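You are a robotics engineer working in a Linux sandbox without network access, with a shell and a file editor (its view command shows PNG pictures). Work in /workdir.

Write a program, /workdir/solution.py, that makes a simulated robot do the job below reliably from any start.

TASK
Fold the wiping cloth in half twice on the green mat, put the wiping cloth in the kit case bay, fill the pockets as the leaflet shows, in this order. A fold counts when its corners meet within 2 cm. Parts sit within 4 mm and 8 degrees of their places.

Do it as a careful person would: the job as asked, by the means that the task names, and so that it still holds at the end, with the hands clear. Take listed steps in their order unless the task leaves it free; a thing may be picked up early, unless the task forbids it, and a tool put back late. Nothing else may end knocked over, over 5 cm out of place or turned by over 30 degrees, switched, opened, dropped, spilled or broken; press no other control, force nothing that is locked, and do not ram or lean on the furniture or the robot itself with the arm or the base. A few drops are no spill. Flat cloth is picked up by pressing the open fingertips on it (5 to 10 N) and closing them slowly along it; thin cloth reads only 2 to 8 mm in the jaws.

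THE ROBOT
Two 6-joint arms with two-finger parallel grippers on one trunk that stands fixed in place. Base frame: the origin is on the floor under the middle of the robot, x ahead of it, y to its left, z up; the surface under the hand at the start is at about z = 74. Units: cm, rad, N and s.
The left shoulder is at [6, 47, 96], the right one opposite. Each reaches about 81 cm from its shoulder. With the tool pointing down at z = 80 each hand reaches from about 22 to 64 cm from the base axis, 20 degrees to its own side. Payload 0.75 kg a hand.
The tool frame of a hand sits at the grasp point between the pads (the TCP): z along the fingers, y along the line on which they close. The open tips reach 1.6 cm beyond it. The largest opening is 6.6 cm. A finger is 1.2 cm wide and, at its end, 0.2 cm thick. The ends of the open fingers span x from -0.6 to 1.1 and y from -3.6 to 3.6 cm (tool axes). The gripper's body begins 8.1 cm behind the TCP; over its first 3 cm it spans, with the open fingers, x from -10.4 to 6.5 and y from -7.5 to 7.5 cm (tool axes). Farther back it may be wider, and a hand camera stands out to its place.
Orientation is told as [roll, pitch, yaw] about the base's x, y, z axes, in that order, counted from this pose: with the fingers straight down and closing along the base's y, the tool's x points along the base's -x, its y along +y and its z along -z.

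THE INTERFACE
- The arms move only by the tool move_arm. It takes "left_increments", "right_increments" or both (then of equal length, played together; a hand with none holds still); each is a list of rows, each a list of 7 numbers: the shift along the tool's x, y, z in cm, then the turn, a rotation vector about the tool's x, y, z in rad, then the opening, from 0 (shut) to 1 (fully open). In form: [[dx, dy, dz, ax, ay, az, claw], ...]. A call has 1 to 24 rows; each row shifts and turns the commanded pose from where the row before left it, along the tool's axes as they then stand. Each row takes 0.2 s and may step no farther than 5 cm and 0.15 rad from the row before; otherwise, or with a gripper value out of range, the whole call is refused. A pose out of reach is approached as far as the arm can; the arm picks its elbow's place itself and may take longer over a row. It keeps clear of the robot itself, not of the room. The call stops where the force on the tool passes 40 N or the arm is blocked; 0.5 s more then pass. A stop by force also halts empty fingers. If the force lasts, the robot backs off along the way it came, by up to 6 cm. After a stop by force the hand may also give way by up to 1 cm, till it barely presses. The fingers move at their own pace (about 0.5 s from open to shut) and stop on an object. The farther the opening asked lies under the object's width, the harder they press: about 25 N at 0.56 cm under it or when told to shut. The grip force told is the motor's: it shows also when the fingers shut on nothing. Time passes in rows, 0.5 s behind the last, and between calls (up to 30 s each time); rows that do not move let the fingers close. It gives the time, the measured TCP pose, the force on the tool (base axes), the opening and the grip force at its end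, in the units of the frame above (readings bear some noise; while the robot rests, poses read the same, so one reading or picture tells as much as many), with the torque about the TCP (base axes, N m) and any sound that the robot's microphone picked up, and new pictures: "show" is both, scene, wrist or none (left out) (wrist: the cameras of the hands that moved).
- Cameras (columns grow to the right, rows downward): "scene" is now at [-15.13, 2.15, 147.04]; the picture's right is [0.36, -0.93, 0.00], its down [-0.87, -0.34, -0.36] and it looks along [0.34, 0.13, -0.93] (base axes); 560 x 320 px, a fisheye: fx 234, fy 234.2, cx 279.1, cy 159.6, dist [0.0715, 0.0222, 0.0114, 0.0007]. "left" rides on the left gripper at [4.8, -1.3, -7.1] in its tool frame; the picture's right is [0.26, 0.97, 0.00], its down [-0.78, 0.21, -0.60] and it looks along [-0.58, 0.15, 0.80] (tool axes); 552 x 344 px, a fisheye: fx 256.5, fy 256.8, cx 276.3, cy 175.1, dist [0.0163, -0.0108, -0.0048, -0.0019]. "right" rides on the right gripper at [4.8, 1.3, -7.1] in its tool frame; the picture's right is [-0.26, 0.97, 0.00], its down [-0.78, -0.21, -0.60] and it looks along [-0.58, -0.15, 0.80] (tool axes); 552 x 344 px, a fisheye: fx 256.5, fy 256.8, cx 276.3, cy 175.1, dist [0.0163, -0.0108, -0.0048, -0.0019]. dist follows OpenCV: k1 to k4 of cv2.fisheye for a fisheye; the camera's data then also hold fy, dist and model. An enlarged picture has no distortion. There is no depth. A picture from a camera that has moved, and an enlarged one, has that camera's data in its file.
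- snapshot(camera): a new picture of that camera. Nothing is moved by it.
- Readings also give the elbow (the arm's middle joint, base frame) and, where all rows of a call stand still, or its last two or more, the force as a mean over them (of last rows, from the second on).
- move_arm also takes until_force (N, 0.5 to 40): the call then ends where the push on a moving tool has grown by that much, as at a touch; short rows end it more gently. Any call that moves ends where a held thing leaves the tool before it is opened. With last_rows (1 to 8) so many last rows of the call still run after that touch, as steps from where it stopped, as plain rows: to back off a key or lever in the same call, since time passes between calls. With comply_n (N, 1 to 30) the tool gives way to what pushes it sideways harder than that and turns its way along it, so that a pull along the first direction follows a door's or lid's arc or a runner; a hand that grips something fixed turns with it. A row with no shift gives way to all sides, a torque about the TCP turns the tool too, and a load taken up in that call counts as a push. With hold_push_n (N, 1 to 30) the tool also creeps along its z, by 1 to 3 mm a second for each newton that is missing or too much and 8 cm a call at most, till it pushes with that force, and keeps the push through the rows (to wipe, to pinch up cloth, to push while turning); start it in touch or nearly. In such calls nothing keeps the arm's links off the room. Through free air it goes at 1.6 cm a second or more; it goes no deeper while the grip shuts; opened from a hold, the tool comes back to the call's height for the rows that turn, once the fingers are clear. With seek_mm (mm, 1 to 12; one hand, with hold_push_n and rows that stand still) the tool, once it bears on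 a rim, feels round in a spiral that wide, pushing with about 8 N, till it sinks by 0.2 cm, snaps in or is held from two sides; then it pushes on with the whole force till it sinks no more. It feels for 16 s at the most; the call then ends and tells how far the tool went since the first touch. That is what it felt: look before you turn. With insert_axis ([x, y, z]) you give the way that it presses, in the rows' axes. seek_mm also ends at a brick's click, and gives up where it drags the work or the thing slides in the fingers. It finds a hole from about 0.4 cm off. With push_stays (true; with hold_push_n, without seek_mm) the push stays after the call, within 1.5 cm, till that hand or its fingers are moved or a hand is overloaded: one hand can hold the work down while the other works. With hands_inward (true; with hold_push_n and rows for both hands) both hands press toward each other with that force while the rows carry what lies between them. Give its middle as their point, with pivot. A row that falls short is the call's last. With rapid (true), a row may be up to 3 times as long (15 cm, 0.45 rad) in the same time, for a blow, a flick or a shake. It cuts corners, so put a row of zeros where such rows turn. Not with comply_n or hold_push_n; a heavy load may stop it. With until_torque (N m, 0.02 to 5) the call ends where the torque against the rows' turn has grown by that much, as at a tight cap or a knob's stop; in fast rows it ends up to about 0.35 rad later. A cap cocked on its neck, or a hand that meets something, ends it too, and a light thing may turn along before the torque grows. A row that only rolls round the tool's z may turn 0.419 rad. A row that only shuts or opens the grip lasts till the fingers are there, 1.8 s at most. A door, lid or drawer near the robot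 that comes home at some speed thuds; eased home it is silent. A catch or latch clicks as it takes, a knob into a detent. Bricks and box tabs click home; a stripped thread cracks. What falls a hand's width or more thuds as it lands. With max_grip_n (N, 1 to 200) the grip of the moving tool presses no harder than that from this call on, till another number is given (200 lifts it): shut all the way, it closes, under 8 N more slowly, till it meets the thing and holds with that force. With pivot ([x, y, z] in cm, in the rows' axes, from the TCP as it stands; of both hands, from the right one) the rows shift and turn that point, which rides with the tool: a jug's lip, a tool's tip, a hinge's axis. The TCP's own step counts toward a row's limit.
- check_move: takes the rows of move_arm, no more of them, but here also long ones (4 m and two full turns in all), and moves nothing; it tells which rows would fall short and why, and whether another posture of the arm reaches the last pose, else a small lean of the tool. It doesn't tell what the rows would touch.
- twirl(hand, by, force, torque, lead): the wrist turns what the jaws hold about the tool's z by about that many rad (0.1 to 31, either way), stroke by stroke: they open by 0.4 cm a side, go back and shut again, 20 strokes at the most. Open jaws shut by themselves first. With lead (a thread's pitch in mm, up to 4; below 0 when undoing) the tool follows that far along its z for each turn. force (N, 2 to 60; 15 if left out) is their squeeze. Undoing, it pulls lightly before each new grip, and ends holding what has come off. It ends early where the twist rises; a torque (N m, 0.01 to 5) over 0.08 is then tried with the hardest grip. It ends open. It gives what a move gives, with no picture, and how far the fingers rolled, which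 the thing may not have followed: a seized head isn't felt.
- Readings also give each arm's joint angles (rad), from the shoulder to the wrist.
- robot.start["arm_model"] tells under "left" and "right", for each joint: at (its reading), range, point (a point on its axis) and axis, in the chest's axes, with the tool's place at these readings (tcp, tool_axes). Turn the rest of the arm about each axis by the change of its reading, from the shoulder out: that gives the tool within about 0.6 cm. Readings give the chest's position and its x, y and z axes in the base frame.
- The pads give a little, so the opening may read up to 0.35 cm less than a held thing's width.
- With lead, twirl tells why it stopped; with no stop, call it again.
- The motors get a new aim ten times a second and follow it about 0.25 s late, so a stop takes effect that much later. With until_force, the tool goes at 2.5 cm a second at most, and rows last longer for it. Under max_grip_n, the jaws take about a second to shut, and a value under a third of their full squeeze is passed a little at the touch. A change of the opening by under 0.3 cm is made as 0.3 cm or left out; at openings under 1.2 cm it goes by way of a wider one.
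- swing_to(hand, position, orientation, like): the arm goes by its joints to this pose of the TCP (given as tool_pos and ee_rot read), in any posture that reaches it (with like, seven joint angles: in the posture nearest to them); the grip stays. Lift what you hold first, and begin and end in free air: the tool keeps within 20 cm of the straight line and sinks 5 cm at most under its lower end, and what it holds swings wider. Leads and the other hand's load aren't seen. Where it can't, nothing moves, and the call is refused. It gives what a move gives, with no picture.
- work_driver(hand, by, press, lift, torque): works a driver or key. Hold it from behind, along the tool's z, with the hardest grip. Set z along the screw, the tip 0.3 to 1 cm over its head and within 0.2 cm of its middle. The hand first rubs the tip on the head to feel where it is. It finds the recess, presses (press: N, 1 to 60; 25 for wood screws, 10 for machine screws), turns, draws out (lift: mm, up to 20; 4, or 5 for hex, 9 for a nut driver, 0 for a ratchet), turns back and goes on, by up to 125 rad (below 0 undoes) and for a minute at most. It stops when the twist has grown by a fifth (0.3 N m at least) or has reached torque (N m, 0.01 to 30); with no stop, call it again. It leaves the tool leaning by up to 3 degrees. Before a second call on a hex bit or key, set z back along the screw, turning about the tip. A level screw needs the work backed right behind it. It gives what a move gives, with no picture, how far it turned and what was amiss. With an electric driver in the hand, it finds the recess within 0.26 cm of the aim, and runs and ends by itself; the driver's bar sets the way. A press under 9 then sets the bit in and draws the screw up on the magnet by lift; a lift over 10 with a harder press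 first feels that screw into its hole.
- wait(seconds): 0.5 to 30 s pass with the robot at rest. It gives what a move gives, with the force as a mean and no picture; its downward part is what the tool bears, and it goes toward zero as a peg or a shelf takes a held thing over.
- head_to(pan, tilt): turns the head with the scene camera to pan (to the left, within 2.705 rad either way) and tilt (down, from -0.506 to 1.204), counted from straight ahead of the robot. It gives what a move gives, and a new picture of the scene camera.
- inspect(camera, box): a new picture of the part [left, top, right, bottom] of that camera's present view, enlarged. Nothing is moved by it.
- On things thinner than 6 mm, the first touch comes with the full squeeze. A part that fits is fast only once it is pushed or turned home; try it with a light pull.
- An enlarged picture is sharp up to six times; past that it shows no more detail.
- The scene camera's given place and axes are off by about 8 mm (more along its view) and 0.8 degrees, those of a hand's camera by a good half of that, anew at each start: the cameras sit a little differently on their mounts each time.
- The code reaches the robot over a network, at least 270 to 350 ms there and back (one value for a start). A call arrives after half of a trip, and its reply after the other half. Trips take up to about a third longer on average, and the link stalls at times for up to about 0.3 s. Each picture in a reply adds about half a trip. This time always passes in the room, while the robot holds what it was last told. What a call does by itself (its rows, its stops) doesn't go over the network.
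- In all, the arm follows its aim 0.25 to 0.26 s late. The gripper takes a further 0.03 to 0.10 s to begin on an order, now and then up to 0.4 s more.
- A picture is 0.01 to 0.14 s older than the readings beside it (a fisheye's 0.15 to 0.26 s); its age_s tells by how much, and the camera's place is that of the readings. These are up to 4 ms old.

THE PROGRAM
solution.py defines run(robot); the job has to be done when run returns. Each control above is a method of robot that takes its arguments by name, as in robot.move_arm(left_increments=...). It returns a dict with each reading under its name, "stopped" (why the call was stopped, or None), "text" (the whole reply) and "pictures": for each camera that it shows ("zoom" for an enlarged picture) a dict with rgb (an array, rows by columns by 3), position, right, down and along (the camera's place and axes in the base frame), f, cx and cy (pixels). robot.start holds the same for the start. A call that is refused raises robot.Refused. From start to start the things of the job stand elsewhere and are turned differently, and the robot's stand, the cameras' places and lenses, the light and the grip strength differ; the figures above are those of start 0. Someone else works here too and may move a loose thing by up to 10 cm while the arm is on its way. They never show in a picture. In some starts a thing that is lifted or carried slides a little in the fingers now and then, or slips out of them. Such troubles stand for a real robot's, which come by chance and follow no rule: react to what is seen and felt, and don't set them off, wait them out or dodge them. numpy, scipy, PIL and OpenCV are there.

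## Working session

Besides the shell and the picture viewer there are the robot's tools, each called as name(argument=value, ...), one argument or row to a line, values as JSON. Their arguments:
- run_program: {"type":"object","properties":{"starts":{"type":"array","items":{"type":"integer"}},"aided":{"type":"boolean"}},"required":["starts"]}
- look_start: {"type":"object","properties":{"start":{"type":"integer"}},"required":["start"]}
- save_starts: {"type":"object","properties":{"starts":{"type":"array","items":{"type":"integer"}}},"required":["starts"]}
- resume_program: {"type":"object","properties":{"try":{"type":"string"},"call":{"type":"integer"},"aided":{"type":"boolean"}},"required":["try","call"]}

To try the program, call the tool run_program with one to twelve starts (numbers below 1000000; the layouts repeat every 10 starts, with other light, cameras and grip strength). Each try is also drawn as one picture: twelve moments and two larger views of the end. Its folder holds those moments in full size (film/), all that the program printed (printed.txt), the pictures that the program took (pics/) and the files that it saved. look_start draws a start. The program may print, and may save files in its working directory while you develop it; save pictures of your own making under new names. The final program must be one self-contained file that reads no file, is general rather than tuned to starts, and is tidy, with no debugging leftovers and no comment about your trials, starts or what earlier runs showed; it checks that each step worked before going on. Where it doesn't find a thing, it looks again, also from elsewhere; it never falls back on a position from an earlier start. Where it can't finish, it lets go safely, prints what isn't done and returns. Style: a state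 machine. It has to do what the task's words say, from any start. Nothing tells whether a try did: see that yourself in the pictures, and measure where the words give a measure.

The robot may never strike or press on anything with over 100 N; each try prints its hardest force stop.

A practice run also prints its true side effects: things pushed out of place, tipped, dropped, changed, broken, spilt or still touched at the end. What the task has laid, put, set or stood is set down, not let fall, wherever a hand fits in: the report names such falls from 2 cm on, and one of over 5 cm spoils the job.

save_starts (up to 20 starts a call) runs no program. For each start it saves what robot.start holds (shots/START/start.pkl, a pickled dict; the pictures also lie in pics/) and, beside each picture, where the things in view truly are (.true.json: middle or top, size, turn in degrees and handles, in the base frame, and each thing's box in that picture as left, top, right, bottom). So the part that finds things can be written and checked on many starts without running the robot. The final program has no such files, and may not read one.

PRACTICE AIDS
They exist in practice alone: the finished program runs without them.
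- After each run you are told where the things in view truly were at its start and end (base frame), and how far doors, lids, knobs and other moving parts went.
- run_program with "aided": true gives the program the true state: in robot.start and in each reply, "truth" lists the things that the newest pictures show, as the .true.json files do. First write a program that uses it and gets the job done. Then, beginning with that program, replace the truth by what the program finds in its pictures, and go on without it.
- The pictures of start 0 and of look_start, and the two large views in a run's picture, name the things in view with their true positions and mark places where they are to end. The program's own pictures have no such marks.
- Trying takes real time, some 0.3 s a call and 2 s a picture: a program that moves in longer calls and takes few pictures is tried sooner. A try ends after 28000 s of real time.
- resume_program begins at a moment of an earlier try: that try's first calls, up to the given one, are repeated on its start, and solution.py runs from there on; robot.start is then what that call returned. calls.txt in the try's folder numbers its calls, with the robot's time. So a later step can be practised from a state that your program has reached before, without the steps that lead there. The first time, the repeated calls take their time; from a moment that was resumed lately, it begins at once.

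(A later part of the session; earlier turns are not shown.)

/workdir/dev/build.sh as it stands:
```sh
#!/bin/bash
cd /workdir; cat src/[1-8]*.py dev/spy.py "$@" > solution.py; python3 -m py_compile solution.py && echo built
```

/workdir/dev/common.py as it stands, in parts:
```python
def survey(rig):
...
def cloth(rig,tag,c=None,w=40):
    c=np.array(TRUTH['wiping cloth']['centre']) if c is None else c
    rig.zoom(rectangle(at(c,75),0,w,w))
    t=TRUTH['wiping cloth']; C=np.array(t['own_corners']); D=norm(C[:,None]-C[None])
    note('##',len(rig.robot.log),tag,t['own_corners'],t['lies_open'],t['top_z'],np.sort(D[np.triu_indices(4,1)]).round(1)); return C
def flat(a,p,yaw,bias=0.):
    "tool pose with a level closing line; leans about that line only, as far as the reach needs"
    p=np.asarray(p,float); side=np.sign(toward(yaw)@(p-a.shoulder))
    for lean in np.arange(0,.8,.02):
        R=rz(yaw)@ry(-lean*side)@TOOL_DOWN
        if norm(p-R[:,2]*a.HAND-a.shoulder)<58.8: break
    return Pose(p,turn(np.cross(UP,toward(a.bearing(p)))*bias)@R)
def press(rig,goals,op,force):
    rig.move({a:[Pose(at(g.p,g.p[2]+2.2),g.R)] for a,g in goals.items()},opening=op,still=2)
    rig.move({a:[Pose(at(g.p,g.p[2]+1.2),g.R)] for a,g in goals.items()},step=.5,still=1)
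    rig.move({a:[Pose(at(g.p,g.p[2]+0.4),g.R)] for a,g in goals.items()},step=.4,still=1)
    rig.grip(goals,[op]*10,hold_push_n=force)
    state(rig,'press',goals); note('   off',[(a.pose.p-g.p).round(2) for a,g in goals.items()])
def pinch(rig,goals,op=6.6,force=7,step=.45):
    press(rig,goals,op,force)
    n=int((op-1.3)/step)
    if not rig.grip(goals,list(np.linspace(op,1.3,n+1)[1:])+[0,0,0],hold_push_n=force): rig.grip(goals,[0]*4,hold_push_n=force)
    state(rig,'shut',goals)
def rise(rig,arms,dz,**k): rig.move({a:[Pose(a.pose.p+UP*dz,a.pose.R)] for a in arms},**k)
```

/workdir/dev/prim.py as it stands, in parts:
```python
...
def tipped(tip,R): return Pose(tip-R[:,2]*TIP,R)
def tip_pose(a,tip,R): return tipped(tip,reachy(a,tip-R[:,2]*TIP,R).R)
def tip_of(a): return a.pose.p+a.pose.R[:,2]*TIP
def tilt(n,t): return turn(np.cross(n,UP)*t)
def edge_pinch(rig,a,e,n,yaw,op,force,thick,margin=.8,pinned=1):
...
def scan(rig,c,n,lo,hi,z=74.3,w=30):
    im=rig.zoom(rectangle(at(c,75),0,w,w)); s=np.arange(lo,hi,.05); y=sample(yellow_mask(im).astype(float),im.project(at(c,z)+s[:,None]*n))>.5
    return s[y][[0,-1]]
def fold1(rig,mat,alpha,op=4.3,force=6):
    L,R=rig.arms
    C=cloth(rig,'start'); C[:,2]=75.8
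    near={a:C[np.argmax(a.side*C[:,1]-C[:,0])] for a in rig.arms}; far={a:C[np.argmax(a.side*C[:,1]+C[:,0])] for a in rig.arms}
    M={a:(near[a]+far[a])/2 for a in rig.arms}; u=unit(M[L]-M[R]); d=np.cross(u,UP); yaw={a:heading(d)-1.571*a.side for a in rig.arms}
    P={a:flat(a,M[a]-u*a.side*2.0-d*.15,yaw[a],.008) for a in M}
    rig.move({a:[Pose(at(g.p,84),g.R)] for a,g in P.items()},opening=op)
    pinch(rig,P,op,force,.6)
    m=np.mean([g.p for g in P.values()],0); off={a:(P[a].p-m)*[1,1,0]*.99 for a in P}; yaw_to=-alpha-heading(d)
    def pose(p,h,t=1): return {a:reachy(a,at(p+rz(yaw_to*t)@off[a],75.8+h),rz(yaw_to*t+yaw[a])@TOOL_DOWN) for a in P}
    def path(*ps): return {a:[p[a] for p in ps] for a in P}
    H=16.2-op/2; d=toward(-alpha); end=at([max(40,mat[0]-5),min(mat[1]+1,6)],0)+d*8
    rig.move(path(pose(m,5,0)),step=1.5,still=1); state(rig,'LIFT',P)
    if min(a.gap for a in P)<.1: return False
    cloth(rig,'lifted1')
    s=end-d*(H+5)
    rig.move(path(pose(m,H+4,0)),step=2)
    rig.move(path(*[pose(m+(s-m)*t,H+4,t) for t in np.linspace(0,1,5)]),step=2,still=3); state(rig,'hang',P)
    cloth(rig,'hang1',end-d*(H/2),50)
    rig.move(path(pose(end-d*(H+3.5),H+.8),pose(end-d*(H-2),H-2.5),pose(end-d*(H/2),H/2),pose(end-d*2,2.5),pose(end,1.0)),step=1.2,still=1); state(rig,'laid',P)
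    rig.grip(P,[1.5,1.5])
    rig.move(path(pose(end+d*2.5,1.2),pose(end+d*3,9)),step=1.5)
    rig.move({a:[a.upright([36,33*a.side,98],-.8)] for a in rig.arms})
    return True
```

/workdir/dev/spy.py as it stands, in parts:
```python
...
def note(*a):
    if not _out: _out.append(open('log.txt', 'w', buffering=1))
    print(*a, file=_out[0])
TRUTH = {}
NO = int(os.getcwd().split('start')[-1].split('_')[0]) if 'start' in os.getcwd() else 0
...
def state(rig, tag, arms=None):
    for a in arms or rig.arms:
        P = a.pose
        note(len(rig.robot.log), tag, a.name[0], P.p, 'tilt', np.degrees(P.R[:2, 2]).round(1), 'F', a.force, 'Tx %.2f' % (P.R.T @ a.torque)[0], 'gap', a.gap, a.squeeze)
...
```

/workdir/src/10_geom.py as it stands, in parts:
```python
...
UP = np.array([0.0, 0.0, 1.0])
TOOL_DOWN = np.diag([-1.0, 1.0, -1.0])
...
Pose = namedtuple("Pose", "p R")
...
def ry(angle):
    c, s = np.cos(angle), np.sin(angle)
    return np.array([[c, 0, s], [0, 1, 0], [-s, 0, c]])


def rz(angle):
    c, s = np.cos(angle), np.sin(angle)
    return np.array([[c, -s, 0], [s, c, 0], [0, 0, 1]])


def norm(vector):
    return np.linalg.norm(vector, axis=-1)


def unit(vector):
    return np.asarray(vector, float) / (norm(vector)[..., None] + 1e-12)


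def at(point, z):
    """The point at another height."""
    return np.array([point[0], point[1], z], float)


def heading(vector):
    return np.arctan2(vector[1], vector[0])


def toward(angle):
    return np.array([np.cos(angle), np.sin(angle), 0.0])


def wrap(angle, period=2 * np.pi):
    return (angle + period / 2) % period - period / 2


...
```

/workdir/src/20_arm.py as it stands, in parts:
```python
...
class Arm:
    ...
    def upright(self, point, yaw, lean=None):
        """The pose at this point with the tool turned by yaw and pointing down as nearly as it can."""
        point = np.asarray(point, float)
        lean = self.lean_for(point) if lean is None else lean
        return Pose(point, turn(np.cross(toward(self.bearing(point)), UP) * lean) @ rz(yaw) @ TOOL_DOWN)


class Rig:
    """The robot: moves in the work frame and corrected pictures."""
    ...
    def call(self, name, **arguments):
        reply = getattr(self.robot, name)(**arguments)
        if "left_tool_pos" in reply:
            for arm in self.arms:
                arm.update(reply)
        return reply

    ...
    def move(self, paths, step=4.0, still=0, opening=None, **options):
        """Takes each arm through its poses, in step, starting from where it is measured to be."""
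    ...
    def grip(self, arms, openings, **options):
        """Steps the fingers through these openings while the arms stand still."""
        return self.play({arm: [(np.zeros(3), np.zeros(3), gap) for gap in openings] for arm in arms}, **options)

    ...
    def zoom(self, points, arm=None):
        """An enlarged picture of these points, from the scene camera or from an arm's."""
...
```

View /workdir/view/m.png

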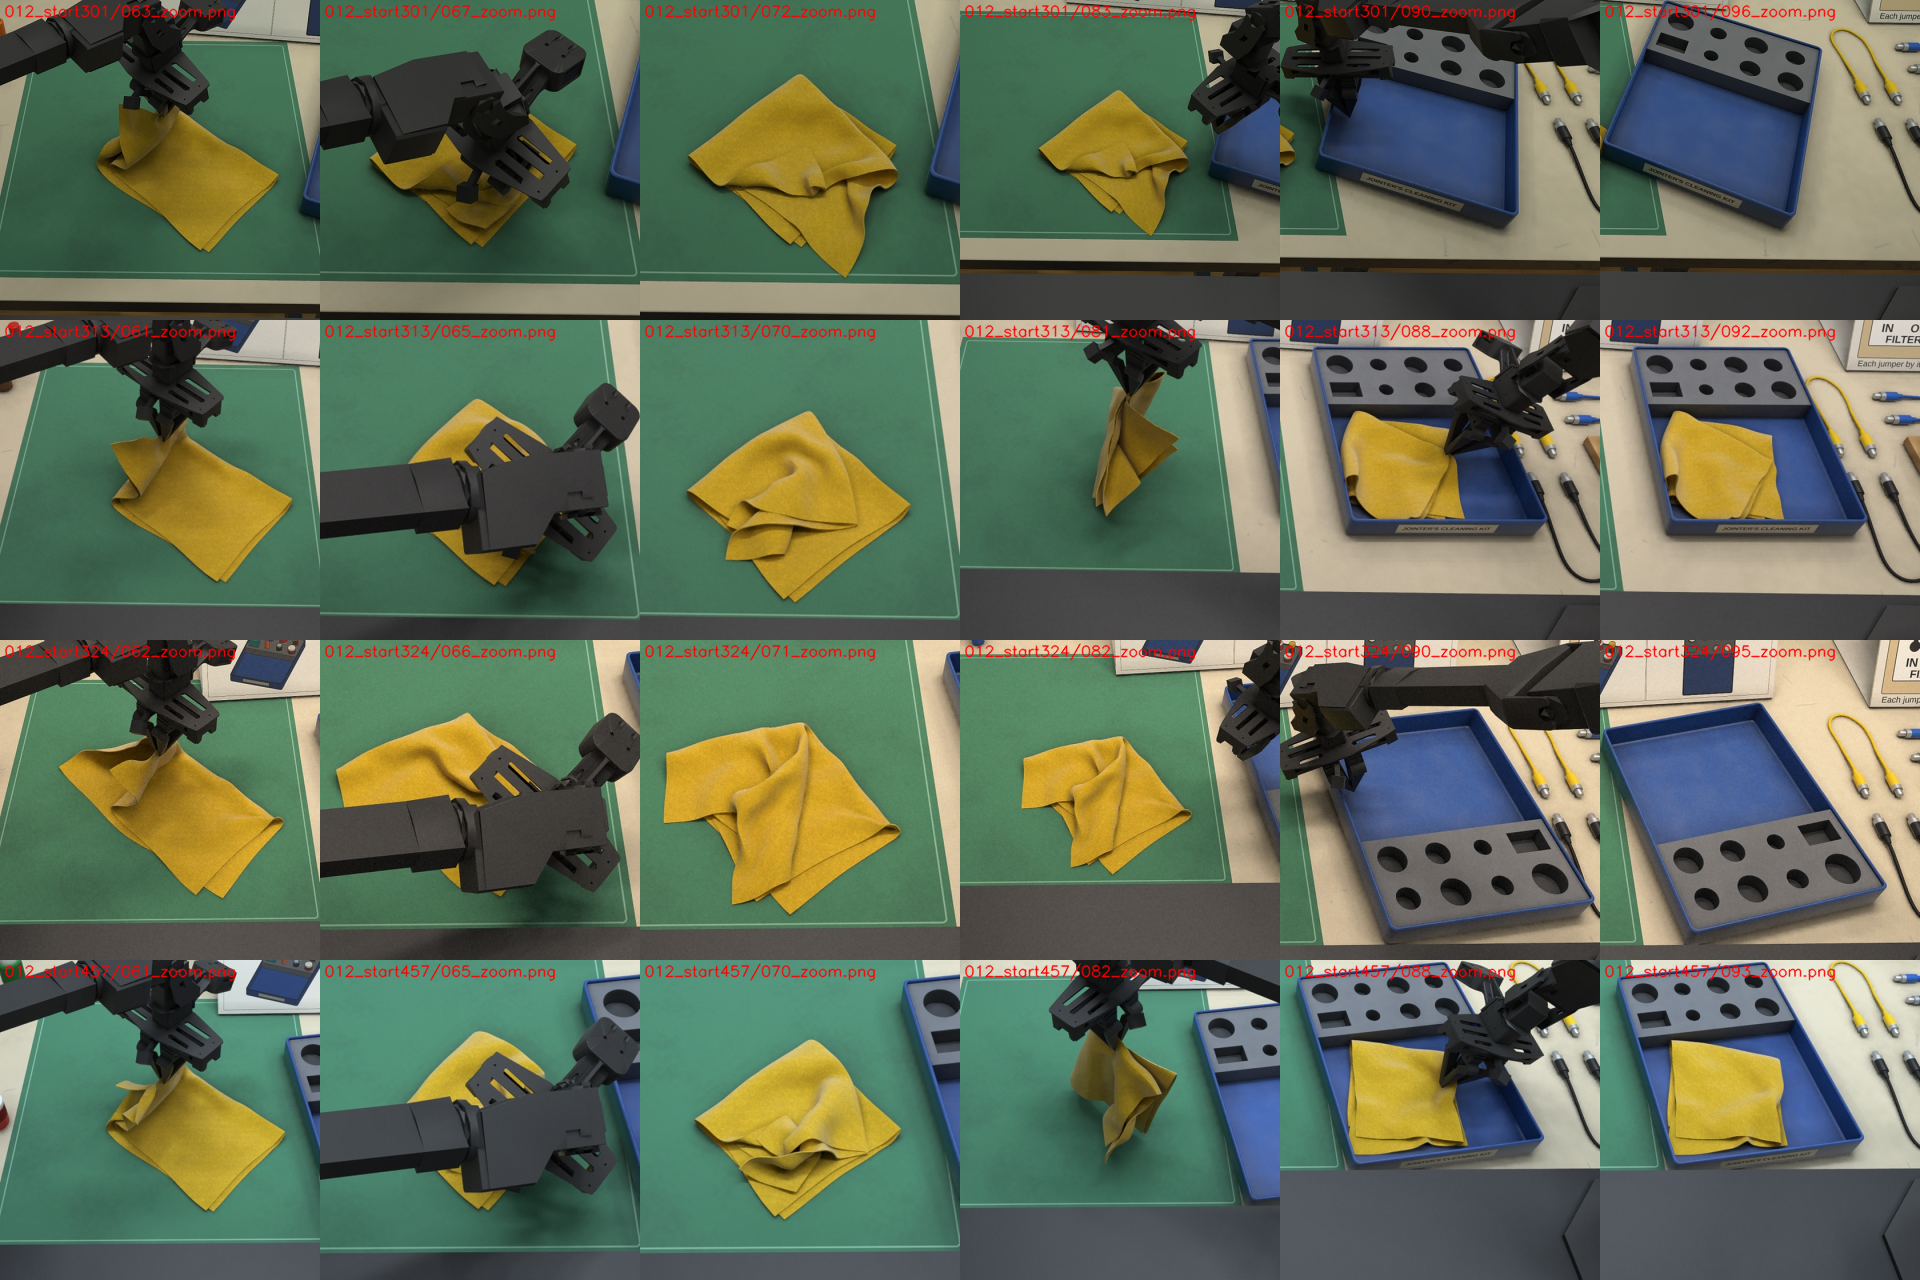

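```bash
cd /workdir && for s in 324 435 278 457; do grep -E "start|press|off|shut|lifted1|hang1" runs/012_start$s/log.txt | head -8 | cut -c1-160; echo; done; python3 - <<'EOF'
import cv2,glob,numpy as np
fs=[sorted(glob.glob('/workdir/runs/012_start%d/pics/*zoom.png'%s))[2] for s in (324,435,278,457)]
ims=[cv2.resize(cv2.imread(f)[120:420],None,fx=1.6,fy=1.6,interpolation=cv2.INTER_CUBIC) for f in fs]
cv2.imwrite('/workdir/view/m.png',np.vstack([np.hstack(ims[:2]),np.hstack(ims[2:])]))
EOF
```

```text
## 23 start [[28.6, 19.7, 74.1], [33.4, -12.2, 74.1], [65.4, -8.0, 74.4], [60.6, 23.9, 74.1]] 1.0 74.4 [32.3 32.3 32.3 32.3 45.2 46.1]
28 press l [44.99 19.54 76.08] tilt [ 0.5 -0.4] F [ 0.3 -0.9  7.6] Tx -0.00 gap 4.28 0.0
28 press r [48.86 -7.93 75.84] tilt [-0.1  0.1] F [-3.3 -3.6  9.4] Tx 0.02 gap 4.28 0.0
   off [array([ 0.24, -0.26,  0.28]), array([-0.1 ,  0.22,  0.04])]
29 shut l [45.   19.55 76.07] tilt [ 0.5 -0.4] F [ 0.2 -1.2  8.3] Tx -0.02 gap 0.38 5.3
29 shut r [48.92 -7.82 75.83] tilt [-0.1  0.2] F [0.  0.3 7.6] Tx 0.05 gap 0.29 3.2
## 31 lifted1 [[30.8, 21.5, 74.1], [34.2, -10.6, 74.1], [63.9, -8.5, 74.4], [57.7, 23.3, 74.1]] 0.9 77.8 [27.  29.8 32.3 32.4 41.2 44.7]
## 34 hang1 [[43.0, 25.4, 79.8], [21.2, 1.6, 80.1], [18.9, 0.1, 81.0], [41.4, 22.7, 78.8]] 0.14 95.9 [ 2.9  3.3 29.2 32.  32.3 35. ]

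## 23 start [[34.1, 20.3, 74.1], [34.7, -12.0, 74.1], [67.0, -12.0, 74.1], [66.4, 20.3, 74.1]] 1.0 74.3 [32.3 32.3 32.3 32.3 45.3 46.1]
28 press l [50.47 18.08 75.85] tilt [ 0.7 -0.2] F [ 1.2 -1.   9.3] Tx 0.06 gap 4.29 0.1
28 press r [50.75 -9.77 76.01] tilt [-0.   0.2] F [-5.4 -3.2  8.7] Tx -0.10 gap 4.3 0.4
   off [array([ 0.33, -0.22,  0.05]), array([0.09, 0.24, 0.21])]
29 shut l [50.39 17.98 75.85] tilt [ 0.2 -0.3] F [-2.4  1.1  6.3] Tx -0.05 gap 0.29 4.0
29 shut r [50.77 -9.62 76.  ] tilt [0.1 0.2] F [3.6 4.6 8.3] Tx -0.07 gap 0.29 3.5
## 31 lifted1 [[40.4, 22.0, 74.1], [38.4, -10.3, 74.1], [62.4, -13.4, 74.1], [63.5, 18.9, 74.1]] 0.77 78.0 [23.3 24.2 32.3 32.4 38.5 41.7]
## 34 hang1 [[45.5, 21.9, 80.6], [27.3, -4.1, 80.4], [24.8, -6.1, 80.1], [44.4, 18.9, 78.8]] 0.17 94.3 [ 3.2  3.7 28.7 31.7 31.8 34.8]

## 23 start [[30.6, 15.4, 74.1], [33.3, -16.9, 74.1], [65.5, -14.9, 74.1], [62.9, 17.3, 74.1]] 1.0 74.3 [32.3 32.3 32.4 32.4 45.2 46.2]
28 press l [46.9  14.12 76.05] tilt [ 0.4 -0.2] F [-0.8  0.9  9.8] Tx -0.06 gap 4.31 0.1
28 press r [ 49.19 -13.84  76.03] tilt [0.  0.3] F [-0.8 -0.4  9.7] Tx 0.16 gap 4.28 0.1
   off [array([ 0.14, -0.23,  0.25]), array([0.11, 0.08, 0.23])]
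30 shut l [47.02 13.86 76.09] tilt [ 0.6 -0.7] F [-5.5  4.8  9. ] Tx 0.11 gap 0.19 32.9
30 shut r [ 49.58 -13.59  76.07] tilt [1.1 1. ] F [-2.4 -1.8  8.9] Tx -0.08 gap 0.19 33.1
## 32 lifted1 [[32.3, 15.9, 74.1], [33.7, -16.4, 74.1], [61.5, -16.1, 74.1], [60.6, 16.3, 74.1]] 0.9 77.6 [27.8 28.3 32.3 32.4 42.3 43.3]
## 35 hang1 [[46.3, 21.0, 79.2], [25.2, -3.5, 79.6], [24.8, -4.1, 79.6], [47.8, 18.3, 80.2]] 0.14 94.7 [ 0.7  3.2 31.4 32.1 32.3 33.1]

## 23 start [[25.6, 20.3, 74.1], [28.3, -11.9, 74.1], [60.5, -9.9, 74.1], [57.9, 22.3, 74.1]] 1.0 74.3 [32.3 32.3 32.3 32.4 45.2 46.2]
28 press l [41.71 19.27 75.78] tilt [-0. -0.] F [-0.5 -1.1  8.4] Tx -0.03 gap 4.3 0.0
28 press r [44.06 -8.78 75.86] tilt [ 0.  -0.1] F [-1.3 -1.  10.8] Tx -0.03 gap 4.3 0.0
   off [array([-0.06, -0.03, -0.02]), array([-0.03,  0.14,  0.06])]
29 shut l [41.74 19.31 75.79] tilt [-0.2  0.1] F [-3.1  1.2  6.6] Tx -0.09 gap 0.28 4.8
29 shut r [44.14 -8.7  75.89] tilt [-0.2 -0. ] F [-3.3 -3.6  7.8] Tx 0.03 gap 0.24 32.8
## 31 lifted1 [[27.4, 20.9, 74.1], [29.5, -11.4, 74.1], [56.9, -9.7, 74.1], [53.8, 22.3, 74.1]] 0.88 78.5 [26.4 27.5 32.1 32.4 41.5 42.5]
## 34 hang1 [[42.4, 24.9, 78.4], [21.0, 0.8, 80.2], [20.9, -0.2, 80.0], [42.3, 23.9, 78.5]] 0.1 95.9 [ 1.   1.  31.5 32.3 32.3 33.1]
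```

View /workdir/view/m.png

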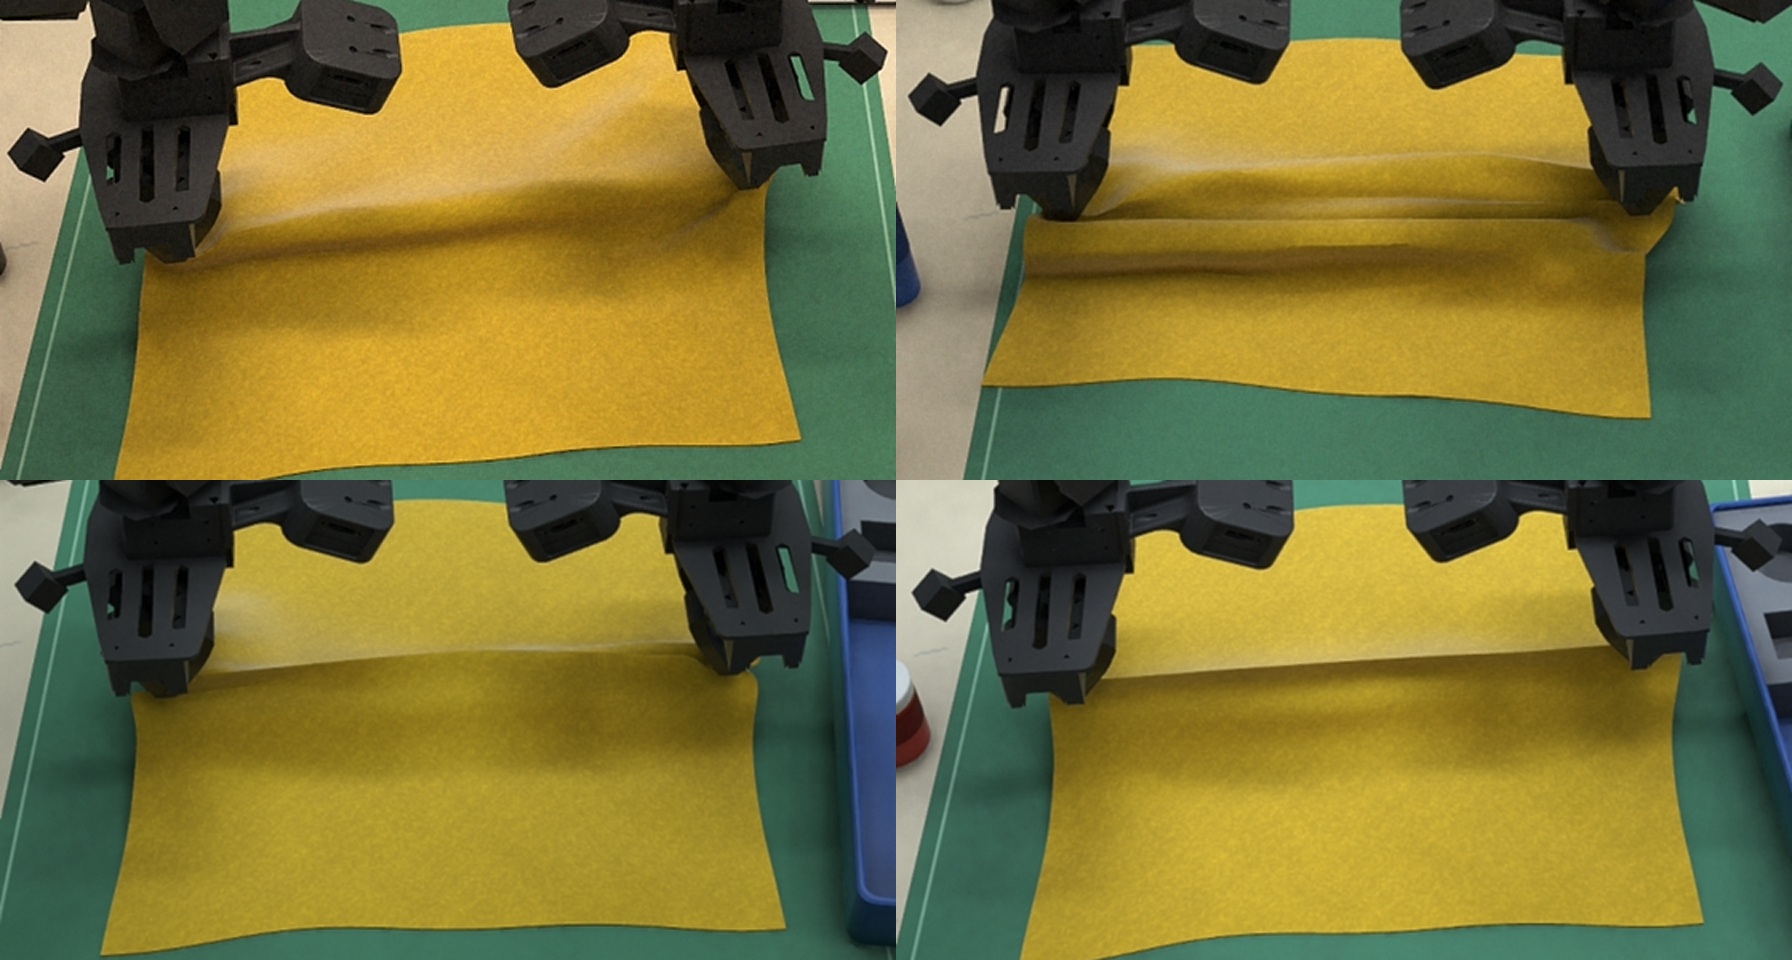

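```bash
cd /workdir && sed -i 's/end=at(\[max(40,mat\[0\]-5),min(mat\[1\]+1,6)\],0)+d\*8/end=at([max(40.5,mat[0]-4.3),min(mat[1]+2,6)],0)+d*8/' dev/prim.py && cat > dev/e10.py <<'EOF'
def corners(rig):
    rig.call('inspect',camera='scene',box=[150,60,400,300]); return np.array(TRUTH['wiping cloth']['own_corners'])
def pinch_trials(rig):
    L,R=rig.arms; rs=np.random.RandomState(NO)
    for k in range(6):
        C=corners(rig); Z=C.copy(); Z[:,2]=75.8
        ni={a:np.argmax(a.side*C[:,1]-C[:,0]) for a in rig.arms}; fi={a:np.argmax(a.side*C[:,1]+C[:,0]) for a in rig.arms}
        M={a:(Z[ni[a]]+Z[fi[a]])/2 for a in rig.arms}; u=unit(M[L]-M[R]); d=np.cross(u,UP)
        op,force,inset,mode=(4.3,6,2,0) if k==0 else (rs.choice([3.8,4.3,5.2]),rs.choice([3,6,10]),rs.choice([1.2,2,3]),rs.randint(2))
        P={a:flat(a,M[a]-u*a.side*inset-d*.15,heading(d)-1.571*a.side,.008) for a in M}
        rig.move({a:[Pose(at(g.p,81),g.R)] for a,g in P.items()},opening=op,max_grip_n=200)
        press(rig,P,op,float(force))
        if mode: ok=rig.grip(P,[0]*8,hold_push_n=float(force),max_grip_n=6)
        else: ok=rig.grip(P,list(np.linspace(op,1.3,int((op-1.3)/.6)+1)[1:])+[0,0,0],hold_push_n=float(force))
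        if not ok: rig.grip(P,[0]*4,hold_push_n=float(force))
        D=corners(rig)-C
        note('TRY',op,force,inset,mode,'side',np.array([norm(C[ni[a]]-C[fi[a]]) for a in M]).round(1),'in',np.array([[D[ni[a]]@d,-D[fi[a]]@d] for a in M]).ravel().round(1),'shear %.1f'%((D[ni[L]]+D[ni[R]]-D[fi[L]]-D[fi[R]])@u/2),[(a.gap,int(a.squeeze)) for a in M])
        rig.grip(P,list(np.linspace(1.3,6.6,10))+[6.6],hold_push_n=3,max_grip_n=200)
        rise(rig,P,6,step=1.5)
def main(robot):
    rig=Rig(robot); mat=survey(rig); L,R=rig.arms; v=NO//10%10; alpha=1.0
    rig.move({a:[a.upright([34,33*a.side,98],-1.57*a.side)] for a in rig.arms})
    if NO>=900: return pinch_trials(rig)
    if not fold1(rig,mat,alpha): return
    C=cloth(rig,'fold1')
    l=C[np.argsort(C[:,0])]; e2,e1=l[:2].mean(0),l[2:].mean(0); d=unit(e1-e2); n=np.cross(d,UP); c=(e1+e2)/2+n*8.1
    lo,hi=scan(rig,c,n,-12,12,w=36); note('edges',lo,hi)
    out,fw=[(0.15,0),(.6,0),(0.15,.7),(.6,.6)][v%4]; note('VAR',out,fw)
    D=edge_pinch(rig,L,c+n*lo,n,heading(d),5.,7,.3)
    rig.move({L:[tipped(tip_of(L)+UP*.6,tilt(n,.5)@rz(heading(d))@TOOL_DOWN)]},step=1)
    g=tip_pose(R,at(c+n*(hi-1.7),74.3),rz(heading(d)-1.571)@ry(.45)@TOOL_DOWN); op=4.3
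    rig.move({R:[Pose(at(g.p+n*5,85),g.R),Pose(at(g.p,81),g.R)]},opening=op); pinch(rig,{R:g},op,7,.6)
    T={a:tip_of(a) for a in rig.arms}; m=(T[L]+T[R])/2; dy=-heading(d)
    def pose(p,h,t=1,f=0,wide=0):
        Q=rz(dy*t)
        return {L:tip_pose(L,at(p+Q@(T[L]-m-n*wide),74.4+h+.8*(1-f)+.4),Q@tilt(d,fw*f)@tilt(n,out)@rz(heading(d))@TOOL_DOWN),
                R:tip_pose(R,at(p+Q@(T[R]-m),74.4+h-.8*(1-f)),Q@g.R)}
    def path(*ps): return {a:[p[a] for p in ps] for a in T}
    rig.move(path(pose(m,5,0)),step=1.5,still=1); state(rig,'LIFT'); cloth(rig,'lifted2')
    end=np.array([max(31,mat[0]-17),max(0,mat[1]-8),0]); e=toward(np.pi); H=15; s=end-e*(H+4.5)
    rig.move(path(pose(m,H+5,0)),step=2)
    rig.move(path(*[pose(m+(s-m)*t,H+5,t) for t in np.linspace(0,1,4)]),step=2,still=3); cloth(rig,'hang2',end-e*8,50)
    rig.move(path(pose(end-e*(H+3.5),H+.8),pose(end-e*(H-2),H-2.5,1,.2),pose(end-e*(H/2),H/2,1,.6),pose(end-e*2,2.5,1,1),pose(end,1.,1,1)),step=1.2,still=1); state(rig,'laid'); cloth(rig,'laid2')
    rig.grip(T,[1.8,1.8])
    a,b=pose(end+e*2.5,1.3,1,1),pose(end+e*3,9,1,.5); a[L]=pose(end,1.3,1,1,4)[L]; b[L]=pose(end,9,1,.5,6)[L]
    rig.move(path(a,b),step=1.5)
    rig.move({a:[Pose(at(a.pose.p+[3,10*a.side,0],94),a.pose.R),a.upright([34,33*a.side,98],0)] for a in rig.arms})
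    C=cloth(rig,'fold2',w=30); c=at(end-e*7.5,74)
    bay=TRUTH['kit case bay']; B=np.array(bay['top']); k=B-TRUTH['kit case']['centre']; ax=unit(np.cross(UP,k*[1,1,0]))
    lo,hi=scan(rig,c,e,-12,12,z=74.6); c=c+e*(lo+hi)/2; out=toward(-1.571)
    lo,hi=scan(rig,c,out,-12,12,z=74.6); yaw=0
    D=edge_pinch(rig,R,c+out*hi,-out,yaw,5.5,8,.9,margin=.9); H=hi-lo-D
    to=min([ax,-ax],key=lambda x:abs(wrap(yaw+wrap(heading(x)-heading(out))-.4))); dy=wrap(heading(to)-heading(out)); m=tip_of(R)
    def pose(p,h,t=1,lean=0): return tip_pose(R,at(p,74.8+h),rz(dy*t)@tilt(out,-lean)@rz(yaw)@TOOL_DOWN)
    end=B+to*(9.5-D); s=end-to*(H+3.5)
    rig.move({R:[pose(m,3,0,.3),pose(m-out*3,H*.7,0,.2),pose(m-out*5,H+8,0)]},step=1.5,still=2); state(rig,'LIFT',[R]); cloth(rig,'hang3',c,40)
    rig.move({R:[pose(m-out*5+(s-m+out*5)*t,H+8,t) for t in np.linspace(0,1,5)]},step=2.5,still=3)
    rig.move({R:[pose(s,H+1),pose(end-to*(H-2),H-2.5,1,.1),pose(end-to*H/2,H/2,1,.3),pose(end-to*2,2.7,1,.4),pose(end,1.3,1,.4)]},step=1.2,still=1); state(rig,'laid',[R]); cloth(rig,'laid3',B,36)
    rig.grip([R],[2.2,2.2])
    rig.move({R:[pose(end+to*2,2.5,1,.4),pose(end+to*4,10,1,.4)]},step=1.2)
    rig.move({R:[R.upright([25,-55,102],0)]}); cloth(rig,'bay',B,36)
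EOF
dev/build.sh dev/common.py dev/prim.py dev/e10.py
```

```text
built
```

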